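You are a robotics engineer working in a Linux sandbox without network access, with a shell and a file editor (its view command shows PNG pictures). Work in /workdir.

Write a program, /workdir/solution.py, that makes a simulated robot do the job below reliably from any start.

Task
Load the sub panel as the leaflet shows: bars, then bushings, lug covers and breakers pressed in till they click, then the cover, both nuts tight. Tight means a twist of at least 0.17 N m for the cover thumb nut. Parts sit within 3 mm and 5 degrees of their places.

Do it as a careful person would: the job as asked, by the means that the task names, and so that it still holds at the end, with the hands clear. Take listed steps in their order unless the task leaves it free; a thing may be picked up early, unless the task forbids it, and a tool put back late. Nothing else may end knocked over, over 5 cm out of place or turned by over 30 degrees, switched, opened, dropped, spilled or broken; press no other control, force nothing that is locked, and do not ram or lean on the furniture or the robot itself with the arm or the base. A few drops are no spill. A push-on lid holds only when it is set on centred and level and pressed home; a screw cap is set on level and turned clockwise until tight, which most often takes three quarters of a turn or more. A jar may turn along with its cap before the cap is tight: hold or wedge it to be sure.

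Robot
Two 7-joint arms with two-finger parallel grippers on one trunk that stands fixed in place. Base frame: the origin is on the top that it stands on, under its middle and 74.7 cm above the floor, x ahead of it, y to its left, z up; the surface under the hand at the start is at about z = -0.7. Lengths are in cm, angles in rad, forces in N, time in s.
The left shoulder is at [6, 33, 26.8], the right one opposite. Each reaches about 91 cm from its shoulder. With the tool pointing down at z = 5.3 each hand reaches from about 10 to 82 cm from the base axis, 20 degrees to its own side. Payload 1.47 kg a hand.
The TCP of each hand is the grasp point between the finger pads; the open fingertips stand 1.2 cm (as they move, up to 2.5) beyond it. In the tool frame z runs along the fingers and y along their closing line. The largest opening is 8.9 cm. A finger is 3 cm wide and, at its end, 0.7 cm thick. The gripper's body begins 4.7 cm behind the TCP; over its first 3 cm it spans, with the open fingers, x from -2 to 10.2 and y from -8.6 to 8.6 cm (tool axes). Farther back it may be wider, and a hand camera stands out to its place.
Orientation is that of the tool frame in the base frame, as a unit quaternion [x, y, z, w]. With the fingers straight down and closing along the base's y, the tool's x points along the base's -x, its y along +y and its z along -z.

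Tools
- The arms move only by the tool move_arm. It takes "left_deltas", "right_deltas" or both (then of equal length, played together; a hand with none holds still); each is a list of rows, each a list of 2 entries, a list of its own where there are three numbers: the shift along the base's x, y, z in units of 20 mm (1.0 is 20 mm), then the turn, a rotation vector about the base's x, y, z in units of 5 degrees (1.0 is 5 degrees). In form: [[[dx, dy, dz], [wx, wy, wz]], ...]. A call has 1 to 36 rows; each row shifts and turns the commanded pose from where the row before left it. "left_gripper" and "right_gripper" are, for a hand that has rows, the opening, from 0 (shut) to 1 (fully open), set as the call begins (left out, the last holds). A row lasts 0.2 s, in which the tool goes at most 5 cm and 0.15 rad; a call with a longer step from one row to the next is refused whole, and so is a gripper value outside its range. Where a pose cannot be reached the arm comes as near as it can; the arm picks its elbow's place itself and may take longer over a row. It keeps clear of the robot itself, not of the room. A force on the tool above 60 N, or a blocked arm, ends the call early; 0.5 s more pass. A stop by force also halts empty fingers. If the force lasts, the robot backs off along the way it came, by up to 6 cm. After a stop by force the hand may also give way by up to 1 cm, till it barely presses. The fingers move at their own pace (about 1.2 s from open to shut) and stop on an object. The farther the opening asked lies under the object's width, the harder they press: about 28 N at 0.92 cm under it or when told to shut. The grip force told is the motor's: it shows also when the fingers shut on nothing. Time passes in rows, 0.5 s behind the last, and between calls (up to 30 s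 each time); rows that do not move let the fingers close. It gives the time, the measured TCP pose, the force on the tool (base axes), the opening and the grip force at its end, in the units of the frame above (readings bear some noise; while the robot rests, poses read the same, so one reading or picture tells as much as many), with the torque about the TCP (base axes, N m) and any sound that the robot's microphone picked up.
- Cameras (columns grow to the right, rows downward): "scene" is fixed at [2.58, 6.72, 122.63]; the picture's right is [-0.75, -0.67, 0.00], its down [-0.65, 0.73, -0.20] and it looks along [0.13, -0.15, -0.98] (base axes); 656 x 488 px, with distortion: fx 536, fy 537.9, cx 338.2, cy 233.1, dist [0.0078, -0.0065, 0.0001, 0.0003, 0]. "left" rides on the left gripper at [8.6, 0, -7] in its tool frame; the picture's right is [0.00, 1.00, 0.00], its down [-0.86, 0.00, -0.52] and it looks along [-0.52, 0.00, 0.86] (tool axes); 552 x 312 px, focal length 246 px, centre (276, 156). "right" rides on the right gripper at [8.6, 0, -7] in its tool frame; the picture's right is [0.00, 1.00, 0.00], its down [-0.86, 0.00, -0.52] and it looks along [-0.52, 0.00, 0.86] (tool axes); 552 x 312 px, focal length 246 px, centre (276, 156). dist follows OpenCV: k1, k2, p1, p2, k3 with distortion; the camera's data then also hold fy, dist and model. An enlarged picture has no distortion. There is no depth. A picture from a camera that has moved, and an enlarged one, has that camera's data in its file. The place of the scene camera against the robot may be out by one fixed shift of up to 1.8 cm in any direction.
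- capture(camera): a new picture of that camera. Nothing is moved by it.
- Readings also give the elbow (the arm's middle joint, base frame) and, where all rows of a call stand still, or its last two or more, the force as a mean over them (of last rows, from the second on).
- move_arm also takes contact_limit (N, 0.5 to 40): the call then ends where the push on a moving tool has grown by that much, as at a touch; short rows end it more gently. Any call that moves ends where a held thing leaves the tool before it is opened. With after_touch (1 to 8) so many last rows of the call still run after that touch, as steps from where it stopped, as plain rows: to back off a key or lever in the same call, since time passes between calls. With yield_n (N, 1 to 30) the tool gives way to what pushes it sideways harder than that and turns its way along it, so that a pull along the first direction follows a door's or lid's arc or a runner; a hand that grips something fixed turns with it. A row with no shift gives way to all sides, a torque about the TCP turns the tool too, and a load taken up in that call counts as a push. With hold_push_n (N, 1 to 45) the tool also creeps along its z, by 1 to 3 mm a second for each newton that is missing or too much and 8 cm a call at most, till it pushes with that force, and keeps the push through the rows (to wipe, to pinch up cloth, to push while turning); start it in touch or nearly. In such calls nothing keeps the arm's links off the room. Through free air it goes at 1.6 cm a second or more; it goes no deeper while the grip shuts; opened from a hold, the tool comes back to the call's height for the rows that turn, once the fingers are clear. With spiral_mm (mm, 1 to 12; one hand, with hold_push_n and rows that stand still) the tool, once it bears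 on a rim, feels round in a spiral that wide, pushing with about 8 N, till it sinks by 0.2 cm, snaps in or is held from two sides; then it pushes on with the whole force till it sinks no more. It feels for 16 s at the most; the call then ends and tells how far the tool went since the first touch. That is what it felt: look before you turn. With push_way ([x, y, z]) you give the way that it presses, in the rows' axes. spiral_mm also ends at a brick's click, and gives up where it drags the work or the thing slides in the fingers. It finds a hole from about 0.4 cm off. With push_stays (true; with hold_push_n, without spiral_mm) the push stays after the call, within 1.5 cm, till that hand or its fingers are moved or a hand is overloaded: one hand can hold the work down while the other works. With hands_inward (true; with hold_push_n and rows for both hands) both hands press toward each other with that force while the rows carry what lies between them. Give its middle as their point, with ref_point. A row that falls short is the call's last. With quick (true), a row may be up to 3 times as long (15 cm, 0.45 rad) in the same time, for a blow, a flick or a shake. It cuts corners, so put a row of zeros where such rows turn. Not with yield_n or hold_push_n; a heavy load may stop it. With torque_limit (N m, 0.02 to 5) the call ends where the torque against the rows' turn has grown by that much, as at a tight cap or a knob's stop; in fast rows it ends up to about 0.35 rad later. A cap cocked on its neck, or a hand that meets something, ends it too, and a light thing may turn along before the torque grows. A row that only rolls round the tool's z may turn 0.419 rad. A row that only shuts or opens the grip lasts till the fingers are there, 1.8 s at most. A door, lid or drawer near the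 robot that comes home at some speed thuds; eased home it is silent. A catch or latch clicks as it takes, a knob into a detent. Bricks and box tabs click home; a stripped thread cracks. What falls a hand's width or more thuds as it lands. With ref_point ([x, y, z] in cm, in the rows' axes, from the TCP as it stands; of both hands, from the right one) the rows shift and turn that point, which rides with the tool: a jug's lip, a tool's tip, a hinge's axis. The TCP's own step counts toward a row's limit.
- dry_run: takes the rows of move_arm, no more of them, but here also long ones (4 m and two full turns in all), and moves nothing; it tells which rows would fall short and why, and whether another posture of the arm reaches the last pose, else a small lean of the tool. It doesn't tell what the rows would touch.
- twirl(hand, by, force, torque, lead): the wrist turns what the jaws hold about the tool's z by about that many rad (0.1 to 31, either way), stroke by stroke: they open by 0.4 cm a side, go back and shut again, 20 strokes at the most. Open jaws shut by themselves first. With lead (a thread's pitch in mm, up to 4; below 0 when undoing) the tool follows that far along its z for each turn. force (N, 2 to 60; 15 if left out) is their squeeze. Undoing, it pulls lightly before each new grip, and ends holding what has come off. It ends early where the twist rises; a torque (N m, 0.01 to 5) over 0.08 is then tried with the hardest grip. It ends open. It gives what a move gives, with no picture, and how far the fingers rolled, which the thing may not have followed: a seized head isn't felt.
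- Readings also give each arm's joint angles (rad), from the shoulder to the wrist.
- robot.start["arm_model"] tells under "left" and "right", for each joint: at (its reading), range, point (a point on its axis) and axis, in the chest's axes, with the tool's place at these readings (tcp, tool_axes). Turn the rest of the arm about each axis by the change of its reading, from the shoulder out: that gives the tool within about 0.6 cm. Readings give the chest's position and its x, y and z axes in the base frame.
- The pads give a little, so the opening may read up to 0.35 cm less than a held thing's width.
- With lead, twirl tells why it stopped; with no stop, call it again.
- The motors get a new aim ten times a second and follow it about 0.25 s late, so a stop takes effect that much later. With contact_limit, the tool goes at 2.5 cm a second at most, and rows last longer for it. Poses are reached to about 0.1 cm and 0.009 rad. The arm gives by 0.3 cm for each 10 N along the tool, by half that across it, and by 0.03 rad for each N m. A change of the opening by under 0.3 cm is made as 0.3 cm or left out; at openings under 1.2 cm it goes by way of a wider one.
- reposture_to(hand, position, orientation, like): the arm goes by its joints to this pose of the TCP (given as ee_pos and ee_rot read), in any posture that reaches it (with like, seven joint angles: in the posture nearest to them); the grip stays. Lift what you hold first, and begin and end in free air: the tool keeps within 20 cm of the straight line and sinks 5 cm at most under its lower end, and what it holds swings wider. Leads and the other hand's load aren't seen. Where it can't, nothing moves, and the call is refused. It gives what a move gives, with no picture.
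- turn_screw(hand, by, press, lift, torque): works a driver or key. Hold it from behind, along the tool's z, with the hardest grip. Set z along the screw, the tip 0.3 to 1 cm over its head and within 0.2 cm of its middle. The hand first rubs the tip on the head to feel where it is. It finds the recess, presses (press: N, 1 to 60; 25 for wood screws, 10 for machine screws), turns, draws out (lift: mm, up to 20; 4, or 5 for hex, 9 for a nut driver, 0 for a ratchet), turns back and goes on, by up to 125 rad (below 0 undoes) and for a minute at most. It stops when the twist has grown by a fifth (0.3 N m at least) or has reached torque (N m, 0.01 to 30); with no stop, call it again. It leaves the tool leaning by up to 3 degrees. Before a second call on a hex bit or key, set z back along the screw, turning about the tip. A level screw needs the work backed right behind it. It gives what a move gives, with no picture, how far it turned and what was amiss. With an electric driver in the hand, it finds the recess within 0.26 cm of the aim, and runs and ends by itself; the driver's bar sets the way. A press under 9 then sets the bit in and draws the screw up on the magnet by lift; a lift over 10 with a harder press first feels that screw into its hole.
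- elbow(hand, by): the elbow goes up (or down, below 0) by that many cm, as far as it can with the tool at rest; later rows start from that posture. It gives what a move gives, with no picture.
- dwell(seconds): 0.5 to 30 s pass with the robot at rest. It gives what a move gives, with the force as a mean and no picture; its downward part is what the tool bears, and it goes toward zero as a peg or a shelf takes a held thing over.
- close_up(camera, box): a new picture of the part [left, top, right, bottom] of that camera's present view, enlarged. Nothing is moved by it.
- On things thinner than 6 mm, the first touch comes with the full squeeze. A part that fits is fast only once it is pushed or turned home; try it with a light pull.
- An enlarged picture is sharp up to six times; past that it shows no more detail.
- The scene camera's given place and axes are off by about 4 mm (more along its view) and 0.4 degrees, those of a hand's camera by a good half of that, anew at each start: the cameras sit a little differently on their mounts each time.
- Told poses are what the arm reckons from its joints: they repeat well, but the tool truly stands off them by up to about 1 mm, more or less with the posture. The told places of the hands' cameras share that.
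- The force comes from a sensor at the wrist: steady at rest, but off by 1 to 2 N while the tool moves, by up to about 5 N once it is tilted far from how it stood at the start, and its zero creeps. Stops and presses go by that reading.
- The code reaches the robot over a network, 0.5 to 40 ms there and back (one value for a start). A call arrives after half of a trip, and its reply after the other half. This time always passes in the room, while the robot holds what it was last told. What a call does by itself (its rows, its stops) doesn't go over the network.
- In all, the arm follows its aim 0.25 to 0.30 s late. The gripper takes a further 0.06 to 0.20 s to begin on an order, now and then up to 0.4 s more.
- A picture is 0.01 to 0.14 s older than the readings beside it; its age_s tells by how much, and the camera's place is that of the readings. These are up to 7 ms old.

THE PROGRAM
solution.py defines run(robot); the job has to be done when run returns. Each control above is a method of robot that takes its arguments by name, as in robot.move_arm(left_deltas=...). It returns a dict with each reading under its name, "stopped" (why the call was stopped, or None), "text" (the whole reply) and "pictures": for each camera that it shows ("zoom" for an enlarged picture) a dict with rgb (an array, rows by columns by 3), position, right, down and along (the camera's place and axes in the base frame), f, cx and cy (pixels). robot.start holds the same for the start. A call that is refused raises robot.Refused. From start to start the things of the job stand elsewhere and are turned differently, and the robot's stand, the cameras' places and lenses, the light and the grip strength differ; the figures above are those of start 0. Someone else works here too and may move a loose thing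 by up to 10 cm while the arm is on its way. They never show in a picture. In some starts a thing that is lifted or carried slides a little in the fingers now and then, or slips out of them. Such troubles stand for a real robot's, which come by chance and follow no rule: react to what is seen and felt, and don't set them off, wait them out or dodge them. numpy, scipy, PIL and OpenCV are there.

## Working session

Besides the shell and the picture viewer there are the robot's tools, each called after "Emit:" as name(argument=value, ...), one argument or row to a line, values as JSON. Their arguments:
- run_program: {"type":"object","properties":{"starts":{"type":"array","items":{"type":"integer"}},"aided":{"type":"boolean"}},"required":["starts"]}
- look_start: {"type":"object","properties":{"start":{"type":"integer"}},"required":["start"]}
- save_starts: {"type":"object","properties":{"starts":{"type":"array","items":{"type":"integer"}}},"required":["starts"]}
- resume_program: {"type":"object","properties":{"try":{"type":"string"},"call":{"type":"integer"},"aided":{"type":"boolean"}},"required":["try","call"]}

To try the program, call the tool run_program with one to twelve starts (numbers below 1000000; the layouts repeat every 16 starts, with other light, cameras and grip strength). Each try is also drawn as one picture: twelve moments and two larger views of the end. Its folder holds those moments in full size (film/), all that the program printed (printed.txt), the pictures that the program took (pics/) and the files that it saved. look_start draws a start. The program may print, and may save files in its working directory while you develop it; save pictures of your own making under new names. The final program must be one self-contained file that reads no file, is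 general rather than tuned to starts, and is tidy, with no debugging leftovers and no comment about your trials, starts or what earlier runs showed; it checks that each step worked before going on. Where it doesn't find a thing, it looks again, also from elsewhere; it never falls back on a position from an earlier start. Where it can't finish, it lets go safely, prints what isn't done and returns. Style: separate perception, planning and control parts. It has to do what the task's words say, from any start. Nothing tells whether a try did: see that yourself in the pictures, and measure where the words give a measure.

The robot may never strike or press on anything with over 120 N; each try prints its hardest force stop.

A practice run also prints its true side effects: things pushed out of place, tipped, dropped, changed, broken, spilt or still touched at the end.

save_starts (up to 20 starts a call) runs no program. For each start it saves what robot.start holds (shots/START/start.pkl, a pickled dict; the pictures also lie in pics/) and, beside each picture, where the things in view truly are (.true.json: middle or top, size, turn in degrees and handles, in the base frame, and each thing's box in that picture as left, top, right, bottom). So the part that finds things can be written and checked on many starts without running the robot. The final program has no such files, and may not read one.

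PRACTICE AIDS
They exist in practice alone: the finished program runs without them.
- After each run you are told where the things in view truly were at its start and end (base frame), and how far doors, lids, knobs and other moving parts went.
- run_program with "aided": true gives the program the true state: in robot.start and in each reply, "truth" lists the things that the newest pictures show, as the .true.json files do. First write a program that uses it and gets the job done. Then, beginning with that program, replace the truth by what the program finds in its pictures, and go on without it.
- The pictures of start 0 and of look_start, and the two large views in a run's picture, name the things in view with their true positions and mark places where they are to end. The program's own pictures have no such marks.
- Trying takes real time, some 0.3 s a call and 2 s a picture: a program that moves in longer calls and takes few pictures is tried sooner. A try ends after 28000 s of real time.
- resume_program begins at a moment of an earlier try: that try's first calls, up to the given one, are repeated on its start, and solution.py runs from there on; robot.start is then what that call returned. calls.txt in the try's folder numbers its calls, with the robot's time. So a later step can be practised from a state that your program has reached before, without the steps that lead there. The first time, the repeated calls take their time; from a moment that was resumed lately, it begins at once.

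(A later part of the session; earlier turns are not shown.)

```bash
cd /workdir && cat src/a_geometry.py src/b_models.py
```

```text
"""Load the sub panel: bars, bushings, lug covers, breakers, cover and nuts.

The file has five parts: geometry and models, perception, planning, control,
and the job itself. Lengths are in cm, forces in N, poses are 4 x 4 matrices
in the base frame unless a name or comment says otherwise.
"""
import heapq
import itertools
from collections import defaultdict
from contextlib import suppress
from dataclasses import dataclass, field, replace
from functools import cached_property, lru_cache

import cv2
import numpy as np
from scipy import ndimage
from scipy.spatial import ConvexHull
from scipy.spatial.transform import Rotation

RANDOM = np.random.default_rng(0)
UP = np.array([0.0, 0.0, 1.0])


class Trouble(Exception):
    """A step did not work out; the caller may try it another way."""


class Refusal(Trouble):
    """The robot would not take a call; nothing has moved."""


class NoWay(Trouble):
    """No clear way to a posture was found; nothing has moved."""


class Lost(Trouble):
    """The part in question is not where it was thought to be."""


class Stuck(Trouble):
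    """No way to go on was found."""


# =============================================================================
# Geometry
# =============================================================================

def shift(x=0.0, y=0.0, z=0.0):
    pose = np.eye(4)
    pose[:3, 3] = x, y, z
    return pose


def twist(step):
    """The pose of a shift step[:3] and a rotation vector step[3:], or a stack of such poses."""
    pose = np.tile(np.eye(4), (*step.shape[:-1], 1, 1))
    pose[..., :3, 3], pose[..., :3, :3] = step[..., :3], Rotation.from_rotvec(step[..., 3:]).as_matrix()
    return pose


def turn(axis, degrees):
    step = np.zeros(6)
    step[3 + "xyz".index(axis)] = np.radians(degrees)
    return twist(step)


def inverse(pose):
    return np.linalg.inv(pose)


def moved(pose, points):
    """Points (n, 3) carried by one pose, or by each of a stack of poses."""
    return points @ np.swapaxes(pose[..., :3, :3], -1, -2) + pose[..., None, :3, 3]


def gap(start, end):
    """Shift and rotation vector, in base axes, from one pose to another."""
    spin = end[..., :3, :3] @ np.swapaxes(start[..., :3, :3], -1, -2)
    return np.concatenate([end[..., :3, 3] - start[..., :3, 3],
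                           Rotation.from_matrix(spin).as_rotvec()], axis=-1)


def nudged(pose, step):
    """The pose after a shift and a turn about its own origin, in base axes."""
    return shift(*pose[:3, 3]) @ twist(step) @ shift(*-pose[:3, 3]) @ pose


def raised(pose, height):
    return shift(z=height) @ pose


def heading(pose):
    """Direction of the pose's x axis on the table, in degrees."""
    return np.degrees(np.arctan2(pose[1, 0], pose[0, 0]))


def length(vectors):
    return np.linalg.norm(vectors, axis=-1)


def spread(half, spacing):
    """Evenly spaced values from -half to half, both ends included."""
    return np.linspace(-half, half, int(np.ceil(2 * half / spacing)) + 1)


class Shape:
    """A set of boxes and cylinders. One without height is a flat mark."""

    def __init__(self, poses=(), halves=(), rounds=()):
        self.poses = np.reshape(poses, (-1, 4, 4))
        self.halves = np.reshape(halves, (-1, 3)).astype(float)
        self.rounds = np.array(rounds, bool).reshape(-1)

    def __add__(self, other):
        return Shape(np.concatenate([self.poses, other.poses]),
                     np.concatenate([self.halves, other.halves]),
                     np.concatenate([self.rounds, other.rounds]))

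    def __getitem__(self, index):
        return Shape(self.poses[index], self.halves[index], self.rounds[index])

    def at(self, pose):
        return Shape(pose @ self.poses, self.halves, self.rounds)

    def grown(self, margin):
        solid = self.halves[:, 2] > 0
        return Shape(self.poses[solid], self.halves[solid] + margin, self.rounds[solid])

    def near(self, point, reach):
        """Only the solids that may come within reach of a point."""
        local = np.einsum("ki,kij->kj", point - self.poses[:, :3, 3], self.poses[:, :3, :3])
        return self[length(np.maximum(np.abs(local) - self.halves, 0)) < reach]

    def cut(self, height):
        """The solids that reach through a height, drawn out far above and below it."""
        rise = np.abs(self.poses[:, 2, :3])
        through = np.abs(self.poses[:, 2, 3] - height) < (rise * self.halves).sum(1)
        upright = rise[:, 2] > 0.9
        return Shape(self.poses[through], (self.halves + 50 * (rise > 0.9))[through],
                     (self.rounds & upright)[through])

    def solids(self):
        for pose, half, is_round in zip(self.poses, self.halves, self.rounds):
            if half[2] > 0:
                yield pose, half, is_round

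    def distance(self, points, reach=10.0):
        """Signed distance of each point from the solids, at most reach."""
        flat = points.reshape(-1, 3).astype(np.float32).T.copy()
        nearest = np.full(flat.shape[1], reach, np.float32)
        for pose, half, is_round in self.solids():
            bound = np.abs(pose[:3, :3]) @ half + reach
            close = np.flatnonzero((np.abs(flat[0] - np.float32(pose[0, 3])) < bound[0])
                                   & (np.abs(flat[1] - np.float32(pose[1, 3])) < bound[1])
                                   & (np.abs(flat[2] - np.float32(pose[2, 3])) < bound[2]))
            local = pose[:3, :3].T @ (flat[:, close] - pose[:3, 3:])
            over = np.abs(local) - half[:, None]
            if is_round:
                over = np.stack([np.hypot(local[0], local[1]) - half[0], over[2]])
            outside = np.sqrt((np.maximum(over, 0) ** 2).sum(0))
            nearest[close] = np.minimum(nearest[close], outside + np.minimum(over.max(0), 0))
        return nearest.reshape(points.shape[:-1])

    def entry(self, eye, points):
        """The share of the way from the eye to each point that is free of solids."""
        free = np.ones(len(points))
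        for pose, half, is_round in self.solids():
            origin = (eye - pose[:3, 3]) @ pose[:3, :3]
            rays = ((points - eye) @ pose[:3, :3]).T + 1e-9
            near = (-np.sign(rays) * half[:, None] - origin[:, None]) / rays
            far = (np.sign(rays) * half[:, None] - origin[:, None]) / rays
            enter, leave = np.maximum(near.max(0), 0), np.minimum(far.min(0), free)
            if is_round:
                square = rays[0] ** 2 + rays[1] ** 2
                middle = -(origin[:2] @ rays[:2]) / square
                root = middle ** 2 - (origin[:2] @ origin[:2] - half[0] ** 2) / square
                root = np.sqrt(np.maximum(root, 0))
                enter, leave = np.maximum(enter, middle - root), np.minimum(leave, middle + root)
            free = np.where(enter < leave, enter, free)
        return free

    def hides(self, eye, points):
        """Whether a solid lies between the eye and each point."""
        return self.entry(eye, points) < 1

    def skin(self, spacing):
        """Points all over the surfaces of the solids."""
        parts = []
        for pose, half, is_round in self.solids():
            grid = np.stack(np.meshgrid(*[spread(h, spacing) for h in half]), -1).reshape(-1, 3)
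            grid = grid[(np.abs(grid) > half - 1e-6).any(1)]
            if is_round:
                grid[:, :2] *= np.minimum(1, half[0] / (length(grid[:, :2]) + 1e-9))[:, None]
            parts.append(moved(pose, grid))
        return np.concatenate(parts)

    def outline(self, eye, spacing):
        """Points and directions of the edges that show to the eye."""
        points, tangents = [], []
        for pose, half, is_round in zip(self.poses, self.halves, self.rounds):
            edges, local = cylinder_edges if is_round else box_edges, (eye - pose[:3, 3]) @ pose[:3, :3]
            if half[2] == 0 and local[2] < 0.25 * length(local):
                continue
            for spots, tangent in edges(half, local, spacing):
                points.append(moved(pose, spots))
                tangents.append(np.broadcast_to(tangent, spots.shape) @ pose[:3, :3].T)
        if not points:
            return np.zeros((0, 3)), np.zeros((0, 3))
        points, tangents = np.concatenate(points), np.concatenate(tangents)
        free = ~self.grown(-0.02).hides(eye, points)
        return points[free], tangents[free]


def stations(half, spacing):
    """Places along an edge that keep clear of its ends."""
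    count = max(1, int(round(2 * half / spacing)))
    return (np.arange(count) + 0.5 - count / 2) * 2 * max(half - 0.1, half / 2) / count


def box_edges(half, eye, spacing):
    for axis in range(3):
        first, second = (axis + 1) % 3, (axis + 2) % 3
        for signs in itertools.product((-1, 1), repeat=2):
            corner = np.zeros(3)
            corner[[first, second]] = np.array(signs)
            if half[2] == 0:
                shows = corner[2] > 0
            else:
                shows = (corner * eye > half)[[first, second]].any()
            if shows and half[axis] > 0.2:
                tangent = np.eye(3)[axis]
                yield corner * half + stations(half[axis], spacing)[:, None] * tangent, tangent


def cylinder_edges(half, eye, spacing):
    radius, up = half[0], np.array([0.0, 0.0, 1.0])
    angles = np.linspace(0, 2 * np.pi, max(8, int(2 * np.pi * radius / spacing)), endpoint=False)
    out = np.stack([np.cos(angles), np.sin(angles), 0 * angles], 1)
    for sign in (1, -1) if half[2] else (1,):
        shows = (sign * eye[2] > half[2]) | ((out @ eye > radius) & (half[2] > 0))
        yield out[shows] * radius + sign * half[2] * up, np.cross(up, out[shows])
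    away = np.hypot(eye[0], eye[1])
    if half[2] > 0.2 and away > 2 * radius:
        for sign in (1, -1):
            angle = np.arctan2(eye[1], eye[0]) + sign * np.arccos(radius / away)
            foot = radius * np.array([np.cos(angle), np.sin(angle), 0])
            yield foot + stations(half[2], spacing)[:, None] * up, up


def box(x, y, z):
    """A box from a (low, high) pair, or from a half width, along each axis."""
    ends = np.array([sorted(a) if np.ndim(a) else (-a, a) for a in (x, y, z)], float)
    return Shape(shift(*ends.mean(1)), (ends[:, 1] - ends[:, 0]) / 2, [False])


def cylinder(x, y, diameter, z):
    return Shape(shift(x, y, np.mean(z)), [diameter / 2, diameter / 2, (z[1] - z[0]) / 2], [True])


def union(shapes):
    return sum(shapes, Shape())


# =============================================================================
# Models: the panel, its parts and the robot
# =============================================================================
# The panel's frame lies on the table under its middle. Its x runs along the
# row of breakers, away from the lugs; its y points to the neutral bar.

FLOOR, PAN, RIM = 2.1, 4.5, 8.9
PITCH = 2.54
PIN_X, PIN_Y, POST_TOP = 5.5, 6.3, 4.5
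HOLE_X, HOLE_Y = 12.6, 3.0
LUG_X, LUG_Y, LUG_FOOT = -12.78, 2.6, 3.9
STUDS, STUD_TOP = ((-13.6, 7.1), (13.6, -7.1)), 10.6
COVER_THICK, KNOB_Y = 0.25, 5.0
SHOULDER, FACE = 4.19, 5.58
LABEL_Y = (-0.61, 1.21)
# The row of breakers: each label, its middle in pitches and its poles.
WAYS = (("60 A", -3.0, 2), ("20 A", -1.5, 1), ("15 A", -0.5, 1),
        ("30 A", 1.0, 2), ("GFI", 2.5, 1), ("15 A", 3.5, 1))

LABELS = union(box((x * PITCH - n * PITCH / 2 + 0.19, x * PITCH + n * PITCH / 2 - 0.19),
                   LABEL_Y, (PAN, PAN)) for _, x, n in WAYS)
CASE = union([box(15.25, (8.5 * s, 8.75 * s), (FLOOR - 0.2, RIM)) for s in (-1, 1)]
             + [box((15.0 * s, 15.25 * s), 8.75, (FLOOR - 0.2, RIM)) for s in (-1, 1)]
             + [box(15.0, 8.5, (FLOOR - 0.2, FLOOR))])
BULK = box(15.25, 8.75, (0, RIM))
BATTENS = union(box((6.7 * s, 10.3 * s), 10.5, (0, FLOOR - 0.2)) for s in (-1, 1))
INSIDE = union(
    [box(10.35, 3.9, (FLOOR, PAN)), box((-13.55, -10.35), 3.9, (FLOOR, LUG_FOOT))]
    + [box(10.35, (3.9 * s, 4.15 * s), (FLOOR, 5.3)) for s in (-1, 1)]
    + [box((x * PITCH - 0.07, x * PITCH + 0.07), (2.03, 3.25), (PAN, 5.6))
       for x in np.arange(-3.5, 4)]
    + [cylinder(PIN_X * a, PIN_Y * b, d, z) for a in (-1, 1) for b in (-1, 1)
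       for d, z in ((1.4, (FLOOR, POST_TOP)), (0.5, (POST_TOP, 5.7)))]
    + [box((LUG_X - 0.7, LUG_X + 0.7), (LUG_Y * s - 0.7, LUG_Y * s + 0.7), (LUG_FOOT, 5.3))
       for s in (-1, 1)]
    + [cylinder(HOLE_X, HOLE_Y * s, 2.2, (FLOOR, FLOOR)) for s in (-1, 1)]
    + [cylinder(x, y, d, z) for x, y in STUDS
       for d, z in ((1.4, (FLOOR, RIM)), (0.6, (RIM, STUD_TOP)))])
PANEL = CASE + INSIDE + LABELS

# The leaflet's frame lies under the middle of its front edge, x pointing behind it.
LEAFLET_FACE = box((0, 29.7), 21.0, (-0.2, 0)).at(turn("y", -62))
LEAFLET = LEAFLET_FACE + box((7, 19.5), 16.0, (0, 12)) + box((0.5, 19.5), 21.0, (0, 1))


# How paints show: hue in degrees, saturation, and the log of their lightness against the table.
PAINTS = {"black": (0, 0, -0.8), "grey": (0, 0, 0.2), "white": (0, 0, 0.65),
          "steel": (35, 0.1, 0.2), "copper": (21, 0.68, 0.1), "yellow": (43, 0.84, 0.55),
          "red": (4, 0.74, -0.2), "orange": (21, 0.73, 0.2), "blue": (222, 0.65, -0.15),
          "green": (128, 0.44, -0.5)}


@dataclass(frozen=True, eq=False)
class Kind:
    """A kind of part. Its frame lies under its middle when it stands as it will in the panel."""

    name: str
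    shape: Shape
    paints: tuple   # the colours of its first solids
    rests: tuple    # the turns from upright into each outline that it can show on the table
    twins: tuple    # the turns about its middle that change that outline little
    folds: int      # how many ways round it fits its place; 0 if any way does
    faces: tuple    # boxes and cylinders that the fingers may take across their y
    holds: tuple    # places (x, y, z) for the fingertips that leave it free to go into the panel
    leans: tuple = (0,)     # and the angles by which the fingers may lean there

    @cached_property
    def corners(self):
        points = self.shape.skin(0.5)
        return points[ConvexHull(points).vertices]

    @cached_property
    def middle(self):
        return shift(*(self.corners.min(0) + self.corners.max(0)) / 2)

    @cached_property
    def radius(self):
        return length(self.corners - self.middle[:3, 3]).max()

    @cached_property
    def size(self):
        return round(float(self.shape.halves[0].prod() * self.shape.halves[0, 1]), 1)

    def lying(self, attitude):
        """Its pose in that attitude with its middle over the origin and its lowest point at 0."""
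        pose = attitude @ inverse(self.middle)
        return raised(pose, -moved(pose, self.corners)[:, 2].min())

    @cached_property
    def spins(self):
        """The turns about its z that make no difference to it."""
        return np.array([turn("z", a) for a in range(0, 360, 360 // (self.folds or 36))])

    @cached_property
    def attitudes(self):
        """One turn from upright for each face that it can lie on."""
        turns = [rest @ twin for rest in self.rests for twin in self.twins]
        return list({tuple(np.round(t[2, :3]).astype(int)): t for t in turns[::-1]}.values())

    def is_usual(self, pose):
        """Whether it lies as such parts mostly do: in its first rest, or the mirror of it."""
        return pose[2, 2] > -0.5 and abs(pose[2, :3] @ self.rests[0][2, :3]) > 0.9

    def nearest_spin(self, pose, like):
        """Of the poses that make no difference to it, the one most like another."""
        step = 360 / (self.folds or 36000)
        return pose @ turn("z", step * round(heading(inverse(pose) @ like) / step))

    def lookalikes(self, pose):
        return [pose @ self.middle @ twin @ inverse(self.middle) for twin in self.twins]


SAME, QUARTER = np.eye(4), turn("z", 90)
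ON_SIDE, ON_END, OVER = turn("y", 90), turn("x", 90), turn("x", 180)


def breaker(name, poles, body, toggle, extra=Shape()):
    """The slot that takes the stab is at the +y end; the toggle is nearer the other."""
    side = poles * PITCH / 2 - 0.05
    block, crown = box(side, 3.79, (0, SHOULDER)), box(side - 0.02, 2.18, (SHOULDER, FACE))
    marks = union(box((x - 0.15, x + 0.15), (-3.79, -1.7), (0, 0)).at(OVER)
                  + cylinder(x, -3.08, 0.69, (SHOULDER, SHOULDER)) for x in spread(side - 1.22, 3.0))
    shape = block + box(side - 0.68, (-1.16, -0.33), (FACE, 6.55)) + crown + marks + extra
    faces = (crown, block, box(3.79, side, (0, SHOULDER)).at(QUARTER),
             box(side, (0, FACE), (-2.18, -0.8)).at(ON_END))
    return Kind(name, shape, (body, toggle), (ON_SIDE, SAME, ON_END), (SAME, turn("z", 180)), 1,
                faces, ((max(0.0, 1.7 - side), 0, SHOULDER + 0.15),))


def bar(name, metal):
    block = box(7.0, 0.55, (0, 1.6))
    slots = union(box((x - 0.25, x + 0.25), 0.05, (1.6, 1.6)) for x in range(-4, 5))
    pin_holes = union(cylinder(PIN_X * s, 0, 0.6, (0.8, 0.8)).at(shift(z=0.8) @ face)
                      for s in (-1, 1) for face in (SAME, OVER))
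    wire_holes = union(cylinder(x, 0, 0.38, (0.55, 0.55)).at(shift(z=0.68) @ turn("x", angle))
                       for x in range(-4, 5) for angle in (-90, 90))
    return Kind(name, block + slots + pin_holes + wire_holes, (metal,), (SAME, ON_END), (SAME, OVER), 2,
                (block, box(7.0, (0, 1.6), 0.55).at(ON_END)), tuple((x, 0, 0.7) for x in (0, -2, 2)))


NEUTRAL_BAR, GROUND_BAR = bar("neutral bar", "grey"), bar("ground bar", "copper")
BREAKERS = {"60 A": breaker("60 A breaker", 2, "black", "red"),
            "30 A": breaker("30 A breaker", 2, "grey", "green"),
            "20 A": breaker("20 A breaker", 1, "grey", "orange"),
            "15 A": breaker("15 A breaker", 1, "black", "blue"),
            "GFI": breaker("GFI breaker", 1, "white", "black", box(0.45, (0.13, 0.69), (FACE, 5.75)))}
HEAD, DISC = cylinder(0, 0, 2.9, (0.8, 2.2)), cylinder(0, 0, 2.64, (0.35, 1.5))
BUSHING = Kind("bushing", union(
    [HEAD, cylinder(0, 0, 2.1, (0, 0.8)), cylinder(0, 0, 2.6, (2.3, 2.3)),
     cylinder(0, 0, 1.6, (2.3, 2.3)), cylinder(0, 0, 1.6, (0, 0)).at(OVER)]),
    ("black",), (SAME, ON_SIDE, OVER), (SAME, OVER), 0, (HEAD,), ((0, 0, 1.55),), (0, -10, 10))
CUBE = box(1.04, 1.04, (0, 2.08))
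GROOVE = union(box(1.0, 0.02, (1.04, 1.04)).at(turn("z", a) @ shift(z=1.8) @ ON_END)
               for a in range(0, 360, 90))
LUG_COVER = Kind("lug cover", CUBE + GROOVE + box(0.79, 0.79, (0, 0)).at(OVER),
                 ("yellow",), (SAME,), (SAME, OVER, *(turn(a, d) for a in "xy" for d in (-90, 90))),
                 4, (CUBE,), ((0, 0, 1.1),), (0, -10, 10))
NUT = Kind("thumb nut", union(
    [DISC, cylinder(0, 0, 1.6, (0, 0.35)), cylinder(0, 0, 0.64, (1.5, 1.5)),
     cylinder(0, 0, 0.64, (0, 0)).at(OVER)]),
    ("steel",), (SAME, ON_SIDE), (SAME, OVER), 0, (DISC,), ((0, 0, 0.5),))
KNOBS = tuple(cylinder(0, KNOB_Y * s, 2.17, (1.4, 2.5)) for s in (-1, 1))
COVER = Kind("cover", union(
    [box(15.55, 9.05, (0, COVER_THICK)), *KNOBS, box(10.2, 2.35, (COVER_THICK, COVER_THICK))]
    + [cylinder(0, KNOB_Y * s, 1.35, (COVER_THICK, 1.4)) for s in (-1, 1)]
    + [cylinder(x, y, 0.82, (COVER_THICK, COVER_THICK)) for x, y in STUDS]),
    ("grey", "black"), (SAME,), (SAME,), 2, KNOBS[:1], ((0, -KNOB_Y, COVER_THICK + 0.1),))


@dataclass(frozen=True, eq=False)
class Seat:
    """A place in the panel for a part."""

    kind: Kind
    pose: np.ndarray    # in the panel's frame
    lead: float         # how far above its place the part first meets the panel
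    clicks: bool = False
    proud: float = 0.0  # how far above its place the gripper still has to be well clear
    thread: float = 0.0  # how far it is screwed down
    aside: float = 0.0  # how far along x it keeps from its neighbour on the way down


# The steps of the leaflet, in their order.
SEATS = (Seat(NEUTRAL_BAR, shift(0, PIN_Y, POST_TOP), 1.2),
         Seat(GROUND_BAR, shift(0, -PIN_Y, POST_TOP), 1.2),
         *(Seat(BUSHING, shift(HOLE_X, y, FLOOR - 0.8), 0.8, True, 0.4) for y in (HOLE_Y, -HOLE_Y)),
         *(Seat(LUG_COVER, shift(LUG_X, y, LUG_FOOT), 1.4, True, 0.3) for y in (LUG_Y, -LUG_Y)),
         *(Seat(BREAKERS[label], shift(x * PITCH, 0, PAN), 1.1, True, aside=0.4)
           for label, x, _ in WAYS),
         Seat(COVER, shift(z=RIM), STUD_TOP - RIM),
         *(Seat(NUT, shift(x, y, RIM + COVER_THICK), STUD_TOP - RIM - COVER_THICK, thread=0.6)
           for x, y in STUDS))
KINDS = tuple(dict.fromkeys(seat.kind for seat in SEATS))

# What belongs to the robot's stand: the camera mast and the arms' base plates.
MAST = (cylinder(0, 0, 11.0, (-2, 9)) + box((-11, 7.5), 3.0, (9, 12))
        + cylinder(0, 0, 5.0, (0, 70)).at(shift(-0.5, 0, 11) @ turn("y", -12))
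        + box((-24, 0), 9.0, (70, 92)))
PLATES = union(box((-4, 13.6), (26.4 * s, 39.6 * s), (-2, 0))
               + cylinder(6, 33 * s, 12.8, (0, 1.2)) for s in (-1, 1))
COLUMNS = union(cylinder(6, 33 * s, 11.0, (0, 32)) for s in (-1, 1))

# The robot lets neither hand come nearer to the columns than this.
KEEP_OUT = union(cylinder(x, 33 * s, 13.5, heights) for s in (-1, 1)
                 for x, heights in ((6.5, (-5, 32)), (7.2, (1, 9.6)), (7.7, (2.5, 9.6))))

OPEN = 8.88
CAMERA = np.array([[0, -0.8555, -0.5178, 8.6], [1, 0, 0, 0],
                   [0, -0.5178, 0.8555, -7.0], [0, 0, 0, 1]])
# The pads of the fully open fingers, as the camera sees them.
PADS = union(box(1.47, (4.47 * s, 5.27 * s), (-2.6, 1.15)) for s in (-1, 1))
# Capsules round the right arm standing straight up, from its shoulder: the
# number of joints before the link, two ends and a radius.
LINKS = ((0, (0, 0, -22), (0, 0, -11), 5.0),
         (1, (0, 0, -11), (0, 0, 0), 5.0), (1, (0, 0, 0), (0, 5, 0), 5.2),
         (2, (0, 8.5, 0), (0, 8.5, 11), 5.2), (2, (0, 8.5, 11), (0, 0, 15), 5.0),
         (3, (0, 0, 17), (5, 0, 28.5), 5.0), (3, (5.25, 0, 29.3), (5.25, -4, 29.3), 5.0),
         (4, (5.25, -8.5, 29.3), (-1, -8, 39), 4.6), (4, (-1, -8, 39), (-2.5, 0, 42), 4.6),
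         (4, (-2.5, 0, 42), (-2.5, 0, 49), 4.5),
         (5, (-2.5, 0, 49), (-2.5, -6.5, 58), 3.6), (5, (-2.5, -6.5, 58), (-2.5, -6, 63.5), 4.0),
         (6, (-2.5, -4, 63.5), (-2.5, 0, 63.5), 4.6), (6, (-2.5, 0, 63.5), (-10.1, 0, 62), 4.5),
         (6, (-10.1, 0, 61), (-10.1, 0, 71), 4.3))


def fingertip(opening):
    """How far the fingertips stand beyond the TCP; they swing on 5.5 cm links."""
    return np.sqrt(5.5 ** 2 - (opening / 2 - 0.89) ** 2) - 3.0


def strut(start, end, half_x, half_thick):
    """A box between two (y, z) places of the tool frame."""
    (y, z), along = np.add(start, end) / 2, np.subtract(end, start)
    angle = np.degrees(np.arctan2(along[1], along[0]))
    return box(half_x, length(along) / 2, half_thick).at(shift(0, y, z) @ turn("x", angle))


def fingers_shape(opening):
    y, tip = opening / 2, fingertip(opening)
    elbow = (np.interp(opening, (0, 2.9, 5.3, OPEN), (4.8, 6.1, 7.1, 8.2)),
             np.interp(opening, (0, 2.9, 5.3, OPEN), (-4.0, -4.5, -5.3, -6.8)))
    joint, heel = (y + 1.05, tip - 4.6), (y + 2.9, tip - 6.2)
    finger = (box(1.5, (y, y + 0.75), (tip - 3.9, tip))
              + box(0.85, (y + 0.75, y + 1.25), (tip - 3.9, tip - 1.0))
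              + box(1.4, (y + 0.3, y + 1.7), (tip - 5.3, tip - 3.9))
              + strut(joint, heel, 1.3, 0.65) + strut(heel, elbow, 0.7, 0.6)
              + strut(np.add(elbow, (0.1, 0.4)), (3.5, -9.3), 0.7, 0.55)
              + strut(joint, (2.0, -7.6), 1.4, 0.6))
    return finger + finger.at(turn("z", 180))


HOUSING = (box(2.1, 5.2, (-14.5, -4.7)) + box(2.7, 3.8, (-14.5, -6.2))
           + cylinder(0, 0, 7.4, (-15.0, -9.0)) + box((-5.7, -3.3), 1.7, (-11.8, -7.8)))
CAMERA_CASE = box(1.3, 1.3, (-2.7, -0.2)).at(CAMERA) + box((3.5, 8), 0.6, (-12, -8.5))


@lru_cache(maxsize=None)
def gripper_points(opening, spacing=0.8):
    return np.concatenate([fingers_shape(opening).skin(spacing), HOUSING.skin(2 * spacing),
                           CAMERA_CASE.skin(2 * spacing)])
```

```bash
cd /workdir && cat src/e_grasp.py
```

```text
# =============================================================================
# Planning: grips, and moves of parts
# =============================================================================

RISE = 9.0      # a hand comes straight down on a part, and lifts it, by this much
STEEPEST = np.cos(np.radians(61))


@dataclass(frozen=True)
class Berth:
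    """How much room is left round a grip, and how marginal a grip may be."""

    play: float     # how much wider than the part the fingers open
    margin: float   # how far they keep from all else
    fall: float     # how far above the table they may have to let go
    grips: int = 9  # how many grips from one direction are worth a try

    @property
    def headroom(self):
        """How far the fingers keep above the table."""
        return min(0.25, self.margin)


WIDE, USUAL, SNUG = Berth(1.0, 0.8, 0), Berth(1.0, 0.3, 0), Berth(0.4, 0.1, 0.7, 40)


@dataclass(frozen=True, eq=False)
class Grip:
    tool: np.ndarray    # in the part's frame
    width: float
    cost: float
    settle: float = 0.0  # how much farther the fingertips feel for the ground before they shut

    def opening(self, berth):
        return round(min(OPEN, self.width + berth.play), 1)

    def lowest(self, poses):
        """The height of the gripper's lowest point, with the part at each of the poses."""
        return moved(poses @ self.tool, gripper_corners(self.width))[..., 2].min(-1)


@dataclass
class Reach:
    """A way for a hand to come down on a part that is, or is to be, at a pose."""

    cost: float
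    pose: np.ndarray
    posture: np.ndarray     # with the tool raised
    opening: float
    stroke: int = 0         # degrees through which the hand has room to turn a nut there


@dataclass
class Move:
    """One hand takes a part and brings it to its seat, or to a better place on the table."""

    part: Part
    hand: object
    grip: Grip
    take: Reach
    leave: Reach
    seats: bool
    onward: float = 0.0     # the cost of the moves that have to follow
    then: object = None     # the move of the other hand, if that takes the part over in the air

    @property
    def cost(self):
        way = length((self.take.posture - self.leave.posture) * SWEEP)
        return self.grip.cost + self.take.cost + self.leave.cost + way + self.onward


def by_cost(options):
    return sorted(options, key=lambda option: option.cost)


@lru_cache(maxsize=None)
def gripper_corners(width):
    points = np.concatenate([gripper_points(width, 3.0), gripper_points(min(OPEN, width + 1), 3.0)])
    return points[ConvexHull(points).vertices]


def edge_grip(lean, roll, cost, settle=0.0):
    """A grip on the cover from the inner side of a knob to the edge beside it.

    The pads press at unequal heights, which makes up for the weight of the far side.
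    """
    knob, edge = np.array([0, KNOB_Y - 1.08, 2.5]), np.array([0, 9.0, 0])
    _, across, up = turn("x", -lean)[:3, :3].T
    width = (edge - knob) @ across
    tips = knob + across * width / 2 - up * (2.15 - 0.7 * settle) / up[2]
    tool = shift(*tips) @ turn("x", 180 - lean) @ turn("z", roll) @ shift(z=-fingertip(width))
    return Grip(tool, round(width, 2), cost, settle)


@lru_cache(maxsize=None)
def seating_grips(kind):
    width = 2 * kind.faces[0].halves[0, 1]
    grips = [Grip(shift(x, y, z) @ turn("y", 180 + lean) @ turn("z", roll) @ shift(z=-fingertip(width)),
                  width, abs(x) + 1.5 * abs(y) + abs(lean) / 10)
             for x, y, z in kind.holds for lean in kind.leans
             for roll in ((0, 180) if kind.folds in (1, 2) else (0,))]
    if kind is COVER:
        grips += [edge_grip(lean, roll, cost, settle) for roll in (0, 180)
                  for lean, cost, settle in ((11, 0, 0), (7, 3, 0), (4, 10, 0.6))]
    return grips


def fingertip_grip(lean, x, y):
    """The shut fingertips set down on the origin, or a little beside it."""
    tool = turn("x", 180 + lean) @ shift(x, y - 0.6 * np.sign(lean), -fingertip(0))
    return Grip(tool, 0, abs(lean) / 8 + abs(x) + abs(y))


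PRESSING = [fingertip_grip(lean, 0, 0) for lean in (0, -8, 8, -15, 15)]
DRAGGING = [fingertip_grip(0, x, y) for x in (0, -0.5, 0.5, -1, 1, -1.4, 1.4) for y in (0, -0.5, 0.5)]


def face_grips(kind, face, facing, step):
    """Grips on a face from one direction that give the pads enough to hold."""
    frame, half, is_round = next(face.solids())
    width, spans = 2 * half[1], (0.4 if is_round else half[0], half[2])
    x, z = (a.ravel() for a in np.meshgrid(*[stations(h + 0.1, 0.15) for h in spans]))
    patch = moved(inverse(facing), np.stack([x, 0 * x, z], 1))
    for aside in spread(6.299, step):
        under = patch[np.abs(patch[:, 0] - aside) < 1.5]
        for depth in (0.7, 0.85, 1.0, 1.2, 1.45, 1.8, 2.3, 3.0) if len(under) else ():
            tip = under[:, 2].min() + depth
            held = under[under[:, 2] < tip]
            area = 4 * np.prod(spans) * len(held) / len(patch)
            lever = length((moved(frame @ facing, held).mean(0) - kind.middle[:3, 3]) @ frame[:3, [0, 2]])
            if area > 0.35 + 0.15 * lever and depth < np.ptp(under[:, 2]) + 0.8:
                cost = (3 + 0.8 * lever) / min(area, 5) + 0.1 * abs(aside - held[:, 0].mean())
                yield Grip(frame @ facing @ shift(aside, 0, tip - fingertip(width)), width, cost)


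@lru_cache(maxsize=None)
def carrying_grips(kind):
    """For each way of turning the tool against the part, its grips, the firmest first."""
    if kind is COVER:
        return [[grip] for grip in seating_grips(kind)]
    fineness = 1 + (kind.folds not in (1, 2))
    ways = [by_cost(face_grips(kind, face, turn("y", pitch), 0.7 / fineness))
            for face in kind.faces for pitch in np.arange(0, 360, 15 / fineness)]
    return [[replace(grip, tool=grip.tool @ turn("z", roll)) for grip in grips]
            for grips in ways if grips for roll in (0, 180)]


@lru_cache(maxsize=None)
def passing_grips(kind):
    """Pairs of grips that share a part which is too thin to be turned over on the table.

    The first comes from below the part or from its side, the second from above.
    """
    def grip(tips, width):
        return Grip(tips @ shift(z=-fingertip(width)), width, 0)

    frame, (long, wide, high), is_round = next(kind.faces[0].solids())
    if is_round:
        gives = [frame @ shift(z=-0.08), frame @ shift(z=-1.58) @ ON_SIDE @ shift(z=0.7)]
        gets = [frame @ shift(z=0.08) @ turn(axis, 180) for axis in "xy"]
        return [(grip(gives[a], 2 * wide), grip(gets[b], 2 * wide)) for a, b in ((0, 0), (0, 1), (1, 0))]
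    if long < 4:
        return []
    get = grip(frame @ shift(x=-2.0, z=-0.1) @ turn("y", 180), 2 * wide)
    return [(grip(frame @ shift(x=x) @ turn("x", angle) @ shift(z=depth - 0.3), 2 * half), get)
            for x in (2.3, 4.5)
            for angle, half, depth in ((0, wide, high), (90, high, wide), (-90, high, wide))]


def points_down(tools, slant=0.6):
    """Whether each tool points down enough, with its closing line level enough."""
    return (tools[..., 2, 2] < -STEEPEST) & (np.abs(tools[..., 2, 1]) < slant)


def spares_part(kind, grip, pose):
    """Whether the fingers come down clear of the part, and shut on nothing but the face to hold."""
    tool, shape = pose @ grip.tool, kind.shape.at(pose)
    descent = np.array([backed_off(tool, height) for height in np.arange(0, 6, 0.5)])
    return (shape.distance(moved(tool, fingers_shape(grip.width + 0.4).skin(0.4)), 1).min() > 0.15
            and shape.distance(moved(descent, fingers_shape(grip.width + 1.0).skin(0.6)), 1).min() > 0.3)


def backed_off(tools, height):
    """The tool poses raised by a height, in such a way that a part stays between the pads.

    Beside a column, whose foot bulges, the tool goes along its own axis.
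    """
    tools, ways = tools.copy(), UP - tools[..., :3, 1] * tools[..., 2:3, 1]
    ways = np.where(COLUMNS.distance(tools[..., None, :3, 3]) < 8, -tools[..., :3, 2], ways)
    tools[..., :3, 3] += height * ways / ways[..., 2:]
    return tools


def cargo_points(opening, load=Shape()):
    """Points all over a hand and what it holds, in the tool's frame."""
    points = gripper_points(round(opening, 1))[::3]
    return np.concatenate([points, load.skin(1.5)]) if len(load.poses) else points


def with_strokes(reaches):
    """Those of the reaches, 10 degrees apart, about which the hand can turn to and fro."""
    for stroke, reach in itertools.product((90, 60, 30), reaches):
        steps = (stroke + 10) // 20
        beside = sum(abs(heading(inverse(reach.pose) @ r.pose)) < 10 * steps + 5 for r in reaches)
        if beside > 2 * steps and abs(reach.posture[6]) < 2.7 - np.radians(stroke) / 2:
            yield replace(reach, stroke=stroke, cost=reach.cost + (90 - stroke) / 5)


class Planner:
    """Chooses hands, grips and postures; the idle arm is taken to be parked."""

    def __init__(self, hands, scene):
        self.hands, self.scene = hands, scene
        self.spurned = []   # poses of the tool at which something went wrong
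        self.slippery = []  # grips with which the present part was lost

    def space(self, hand, but=None, other_posture=PARKED, headroom=0.0):
        other = next(h for h in self.hands if h is not hand).chain
        return Space(hand.chain, self.scene.room(but, headroom),
                     other.balls(other_posture[None])[0], other.radii)

    def viewpoint(self, hand, eye, target):
        """A posture from which the hand's camera looks at the target, or None."""
        space = self.space(hand)
        for _, _, track in space.tracks(looking(eye, target)[:, None], hand.posture):
            if abs(track[0, 0]) < 2.4 and space.clearance(track, cargo_points(OPEN))[0] > 2.5:
                return track[0]
        return None

    def elbow_room(self, part, tools, opening, margin):
        """How far the gripper stays from all but the part, at each of the tool poses."""
        place = tools[:, :3, 3].mean(0)
        near = (self.scene.obstacles(part) + KEEP_OUT).near(place, 22)
        if not self.scene.is_over_panel(place):
            near += box(15.25, 8.75, (FLOOR, RIM)).at(self.scene.panel)
        room = near.distance(moved(tools, cargo_points(opening)), 1.5).min(1)
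        for height, spacing in ((0, 0.35 if margin < 0.3 else 0.7), (2.5, 0.8), (5, 0.8)):
            clear = room > margin
            if clear.any():
                points = moved(backed_off(tools[clear], height), gripper_points(opening, spacing))
                room[clear] = np.minimum(room[clear], near.distance(points, 1.5).min(1))
        return room

    def reaches(self, hand, part, grip, poses, berth):
        """The hand's best way to each of the part's poses that it can reach with the grip."""
        tools, opening = poses @ grip.tool, grip.opening(berth)
        usable = np.flatnonzero(points_down(tools) & (length(tools[:, :3, 3] - hand.chain.shoulder) < 88))
        if len(usable):
            ground = self.scene.ground(part.kind, poses[0])
            usable = usable[grip.lowest(poses[usable]) > ground + berth.headroom]
        if len(usable):
            room = self.elbow_room(part, tools[usable], opening, berth.margin)
            usable, room = usable[room > berth.margin], room[room > berth.margin]
        if not len(usable):
            return []
        paths = np.stack([backed_off(tools[usable], h) for h in (RISE, RISE / 2, 0)], 1)
        best = {}
        for cost, k, track in self.space(hand, part).tracks(paths):
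            failures = sum(length(gap(tool, paths[k, -1]) * (1, 1, 1, 4, 4, 4)) < 1.5
                           for tool in self.spurned)
            if k not in best and failures < 2:
                cost += 2 / (room[k] + 0.15) + 5 * (abs(paths[k, -1, 2, 1]) + failures)
                cost += 2 * sum(other.width == grip.width for other in self.slippery)
                best[k] = Reach(cost, poses[usable[k]], track[0], opening)
        return by_cost(best.values())

    def way_out(self, part, grip):
        """The shortest clear shift along the table after which the panel does not overhang the part."""
        overhang = box(15.75, 9.25, (-1, RIM)).at(self.scene.panel)
        near = self.scene.things(part).near(part.middle, 25)
        body = part.shape.skin(0.5)
        if overhang.distance(body).min() > 0 or part.middle[2] > self.scene.table + FLOOR:
            return np.zeros(3)
        load = np.concatenate([body, moved(part.pose @ grip.tool, gripper_points(grip.width))])
        room = min(0.2, near.distance(load).min() - 0.05)
        ways = np.array([turn("z", a)[:3, 0] for a in range(0, 360, 10)]) @ self.scene.panel[:3, :3].T
        for far in np.arange(0.4, 8, 0.4):
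            ways = ways[near.distance(load + far * ways[:, None], 1).min(1, initial=1) > room]
            out = overhang.distance(body + far * ways[:, None]).min(1, initial=1)
            if (out > 0).any():
                return far * ways[np.argmax(out)]
        return np.zeros(3)

    def placings(self, part, seat):
        """For each hand and grip, the best way into the seat that leaves it in the camera's sight."""
        goals = self.scene.panel @ raised(seat.pose, seat.proud) @ part.kind.spins
        case, found = CASE.at(self.scene.panel), []
        for hand, grip in itertools.product(self.hands, seating_grips(part.kind)):
            in_sight = [not case.hides((goal @ grip.tool @ CAMERA)[:3, 3], goal[None, :3, 3] + 0.5 * UP)[0]
                        for goal in goals]
            leaves = self.reaches(hand, part, grip, goals[in_sight], USUAL if seat.thread else SNUG)
            if seat.thread:
                leaves = by_cost(with_strokes(leaves))
            found += [(hand, grip, leave) for leave in leaves[:1]]
        return found

    def free_spots(self, part, hands):
        """Open places on the table that the hands all reach, the handiest first."""
        scene = self.scene
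        x, y = np.meshgrid(np.arange(12, 66, 2.0), np.arange(-70, 71, 2.0))
        spots = np.stack([x.ravel(), y.ravel(), np.full(x.size, scene.table)], 1)
        near = scene.obstacles(part) + COLUMNS + BULK.at(scene.panel)
        size = length(part.kind.corners[:, :2]).max()
        room, headroom = (near.distance(spots + (0, 0, z), 25) for z in (1, 10))
        stretch = np.max([np.abs(length((spots - h.chain.shoulder)[:, :2]) - 42) for h in hands], 0)
        cost = (0.6 * np.maximum(0, size + 7 - room) + 0.3 * np.maximum(0, 12 - headroom)
                + 0.3 * np.maximum(0, stretch - 12) + 0.02 * length(spots - part.middle)
                + 0.03 * length(spots - scene.panel[:3, 3]))
        cost[(room < size + 1.5) | (stretch > 28) | (scene.top.distance(spots) > -12)] = np.inf
        for _ in range(8):
            if np.isfinite(cost.min()):
                spot = spots[np.argmin(cost)]
                cost[length(spots - spot) < 7] = np.inf
                yield shift(*spot)

    def takings(self, hand, part, pose, lying, berth):
        """Grips with which the hand can lift the part from a pose, and put it down as it is to lie."""
        poses, ground = pose @ part.kind.spins, self.scene.ground(part.kind, pose)
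        space, found = self.space(hand, part), []
        for grips in carrying_grips(part.kind):
            tool = grips[0].tool
            usable = poses[points_down(poses @ tool) & points_down(lying @ tool, 0.1)]
            if len(usable) and space.tracks((usable[::len(usable) // 9 + 1] @ tool)[:, None]):
                grips = [g for g in grips if g.lowest(lying) > 0.3 - berth.fall
                         and g.lowest(usable).max() > ground + berth.headroom]
                options = ((grip, take) for grip in grips[:3] + grips[3::len(grips) // berth.grips + 1]
                           for take in self.reaches(hand, part, grip, usable, berth)[:1]
                           if spares_part(part.kind, grip, take.pose))
                found += itertools.islice(options, 1)
        return sorted(found, key=lambda f: f[0].cost + f[1].cost)[:4]

    def stagings(self, hand, part, pose, lying, partners, berth):
        """Moves of the part from a pose to open places that the partners reach too, best first."""
        takings = self.takings(hand, part, pose, lying, berth)
        for spot in self.free_spots(part, {hand, *partners}) if takings else ():
            goals, moves = np.array([spot @ turn("z", a) @ lying for a in range(0, 360, 30)]), []
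            for grip, take in takings:
                fall = np.clip(0.6 - grip.lowest(lying), 0, berth.fall)
                moves += [Move(part, hand, grip, take, leave, False)
                          for leave in self.reaches(hand, part, grip, raised(goals, fall), WIDE)]
            while moves:
                best = by_cost(moves)[0]
                yield best
                moves = [m for m in moves if length(gap(best.leave.pose, m.leave.pose)[3:]) > 1.2]

    def presentings(self, hand, part, grip, poses):
        """By the number of the pose: cost and postures of a way along the tool to the part in the air."""
        space, cargo, found = self.space(hand, part), cargo_points(grip.opening(USUAL)), {}
        paths = np.stack([poses @ grip.tool @ shift(z=-back) for back in (RISE, RISE / 2, 0)], 1)
        for cost, k, track in space.tracks(paths):
            if k not in found and space.clearance(track, cargo).min() > 2.5:
                found[k] = cost, track
        return found

    def meetings(self, part, giver, give, taker, get):
        """Pairs of reaches with which both hands hold the part in the air, low over open table first."""
        ways = np.array([turn("z", yaw) @ turn("x", tilt) @ turn("z", roll) for yaw in range(0, 360, 30)
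                         for tilt in (45, 90) for roll in range(0, 360, 90)])
        for hand, grip in ((giver, give), (taker, get)):
            along = (ways @ grip.tool)[:, :3, 2]
            ways = ways[(along[:, 2] < 0.1) & (along[:, 1] * hand.chain.side < -0.3)]
        spots = [raised(spot, 16) for spot in self.free_spots(part, self.hands)]
        for spot in spots + [shift(x, 0, self.scene.table + 26) for x in (40, 30)]:
            poses = spot @ ways
            offers = self.presentings(giver, part, give, poses)
            accepts = self.presentings(taker, part, get, poses) if offers else {}
            for k in sorted(offers.keys() & accepts.keys(), key=lambda k: offers[k][0] + accepts[k][0]):
                offer = Reach(offers[k][0], poses[k], offers[k][1][-1], give.opening(USUAL))
                accept = Reach(accepts[k][0], poses[k], accepts[k][1][0], get.opening(USUAL))
                if self.space(taker, part, offer.posture).link_clearance(accept.posture[None])[0] > 2.5:
                    yield offer, accept

    def passes(self, part, pose, berth):
        """For each hand, a move in which it passes the part to the other, which sets it down upright."""
        upright = np.array([turn("z", a) @ part.kind.lying(SAME) for a in range(0, 360, 30)])
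        for giver, taker in (self.hands, self.hands[::-1]):
            moves = (Move(part, giver, give, take, offer, False, accept.cost + leave.cost,
                          Move(part, taker, get, accept, leave, False))
                     for give, get in passing_grips(part.kind)
                     for take in self.reaches(giver, part, give, pose @ part.kind.spins, berth)[:1]
                     for hands in (self.hands, [taker]) for spot in self.free_spots(part, hands)
                     for leave in self.reaches(taker, part, get, spot @ upright, WIDE)[:1]
                     for offer, accept in self.meetings(part, giver, give, taker, get))
            yield from itertools.islice(moves, 1)

    def with_onward_costs(self, moves, placings, stops):
        """Those of the moves from which the seat can be reached with so many more stops."""
        for move in moves:
            pose = self.scene.settled(move.part.kind, move.leave.pose)
            for onward in by_cost(self.first_moves(move.part, pose, placings, stops))[:1]:
                yield replace(move, onward=onward.cost)

    def first_moves(self, part, pose, placings, stops, berth=USUAL):
        """The first moves on ways from a pose to the seat, with so many stops on the table."""
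        kind, seaters = part.kind, {hand for hand, _, _ in placings}
        if not stops:
            return [Move(part, hand, grip, take, leave, True) for hand, grip, leave in placings
                    if pose[2, 2] > 0.8
                    for take in self.reaches(hand, part, grip, pose @ kind.spins, berth)[:1]]
        for attitude in sorted(kind.attitudes, key=lambda a: (-round(a[2, 2]), -a[2, :3] @ pose[2, :3])):
            if attitude[2, 2] < max(pose[2, 2], 2 - stops) - 0.6:
                break
            moves = []
            for hand in self.hands:
                options = self.stagings(hand, part, pose, kind.lying(attitude),
                                        () if hand in seaters or stops > 1 else seaters, berth)
                options = itertools.islice(options, 24 if stops == 1 else 8)
                useful = options if stops > 2 else self.with_onward_costs(options, placings, stops - 1)
                moves += itertools.islice(useful, 3)
            if moves:
                return moves
        return list(self.passes(part, pose, berth)) if stops == 1 else []

    def touches(self, part, grips):
        """Moves that set a hand's shut fingertips on top of the part, the best first."""
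        top = shift(*part.middle[:2], moved(part.pose, part.kind.corners)[:, 2].max())
        poses = np.array([top @ turn("z", heading(self.scene.panel) + a) for a in range(0, 360, 10)])
        moves = []
        for hand, grip in itertools.product(self.hands, grips):
            for reach in self.reaches(hand, part, grip, poses, SNUG):
                tool = inverse(part.pose) @ reach.pose @ grip.tool
                take = replace(reach, pose=part.pose)
                moves.append(Move(part, hand, replace(grip, tool=tool), take, take, False))
        return sorted(moves, key=lambda m: m.cost + length(m.take.posture - m.hand.posture))

    def drags(self, part):
        """Moves that draw the part by its top out of a tight place, toward the open."""
        near = (self.scene.obstacles(part) + COLUMNS).near(part.middle, 25)
        ways = np.array([far * turn("z", a)[:3, 0] for a in range(0, 360, 5) for far in (1.2, 2.5, 5)])
        openness = near.distance(part.middle + ways + 2 * UP) - near.distance(part.middle + 2 * UP)
        touches, body = self.touches(part, DRAGGING), part.shape.skin(0.5)
        for way in ways[np.argsort(-openness)[:np.sum(openness > 0.2)]]:
            path = np.array([shift(*way * share) for share in np.linspace(0, 1, 11)])
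            for move in touches[:12] if near.distance(moved(path, body), 1).min() > -0.3 else ():
                if len(self.reaches(move.hand, part, move.grip, path @ part.pose, SNUG)) == len(path):
                    yield replace(move, leave=replace(move.take, pose=path[-1] @ part.pose))

    def move(self, parts, seat, stops=0):
        """The next move toward the seat, for whichever of the parts gets there most easily.

        The part is to make at least so many stops on the table.
        """
        placings = self.placings(parts[0], seat)
        if not placings:
            raise Stuck(f"no hand reaches the seat of the {seat.kind.name}")
        for berth, count in (*itertools.product((USUAL, SNUG), range(stops, 3)), (USUAL, 3), (SNUG, 3)):
            moves = [m for p in parts for m in self.first_moves(p, p.pose, placings, count, berth)]
            if moves:
                return by_cost(moves)[0]
        for move in itertools.chain(*map(self.drags, parts)):
            return move
        raise Stuck(f"no hand can get hold of the {seat.kind.name}")

    def hemmed_in(self, part):
        """Whether the part will be hard to get hold of once the cover is on."""
        cover = COVER.shape.at(raised(self.scene.panel, RIM))
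        later = Planner(self.hands, replace(self.scene, fixtures=self.scene.fixtures + cover))
        return cover.distance(part.middle, 20) < 16 and not any(
            later.takings(hand, part, part.pose, part.kind.lying(SAME), USUAL) for hand in self.hands)
```

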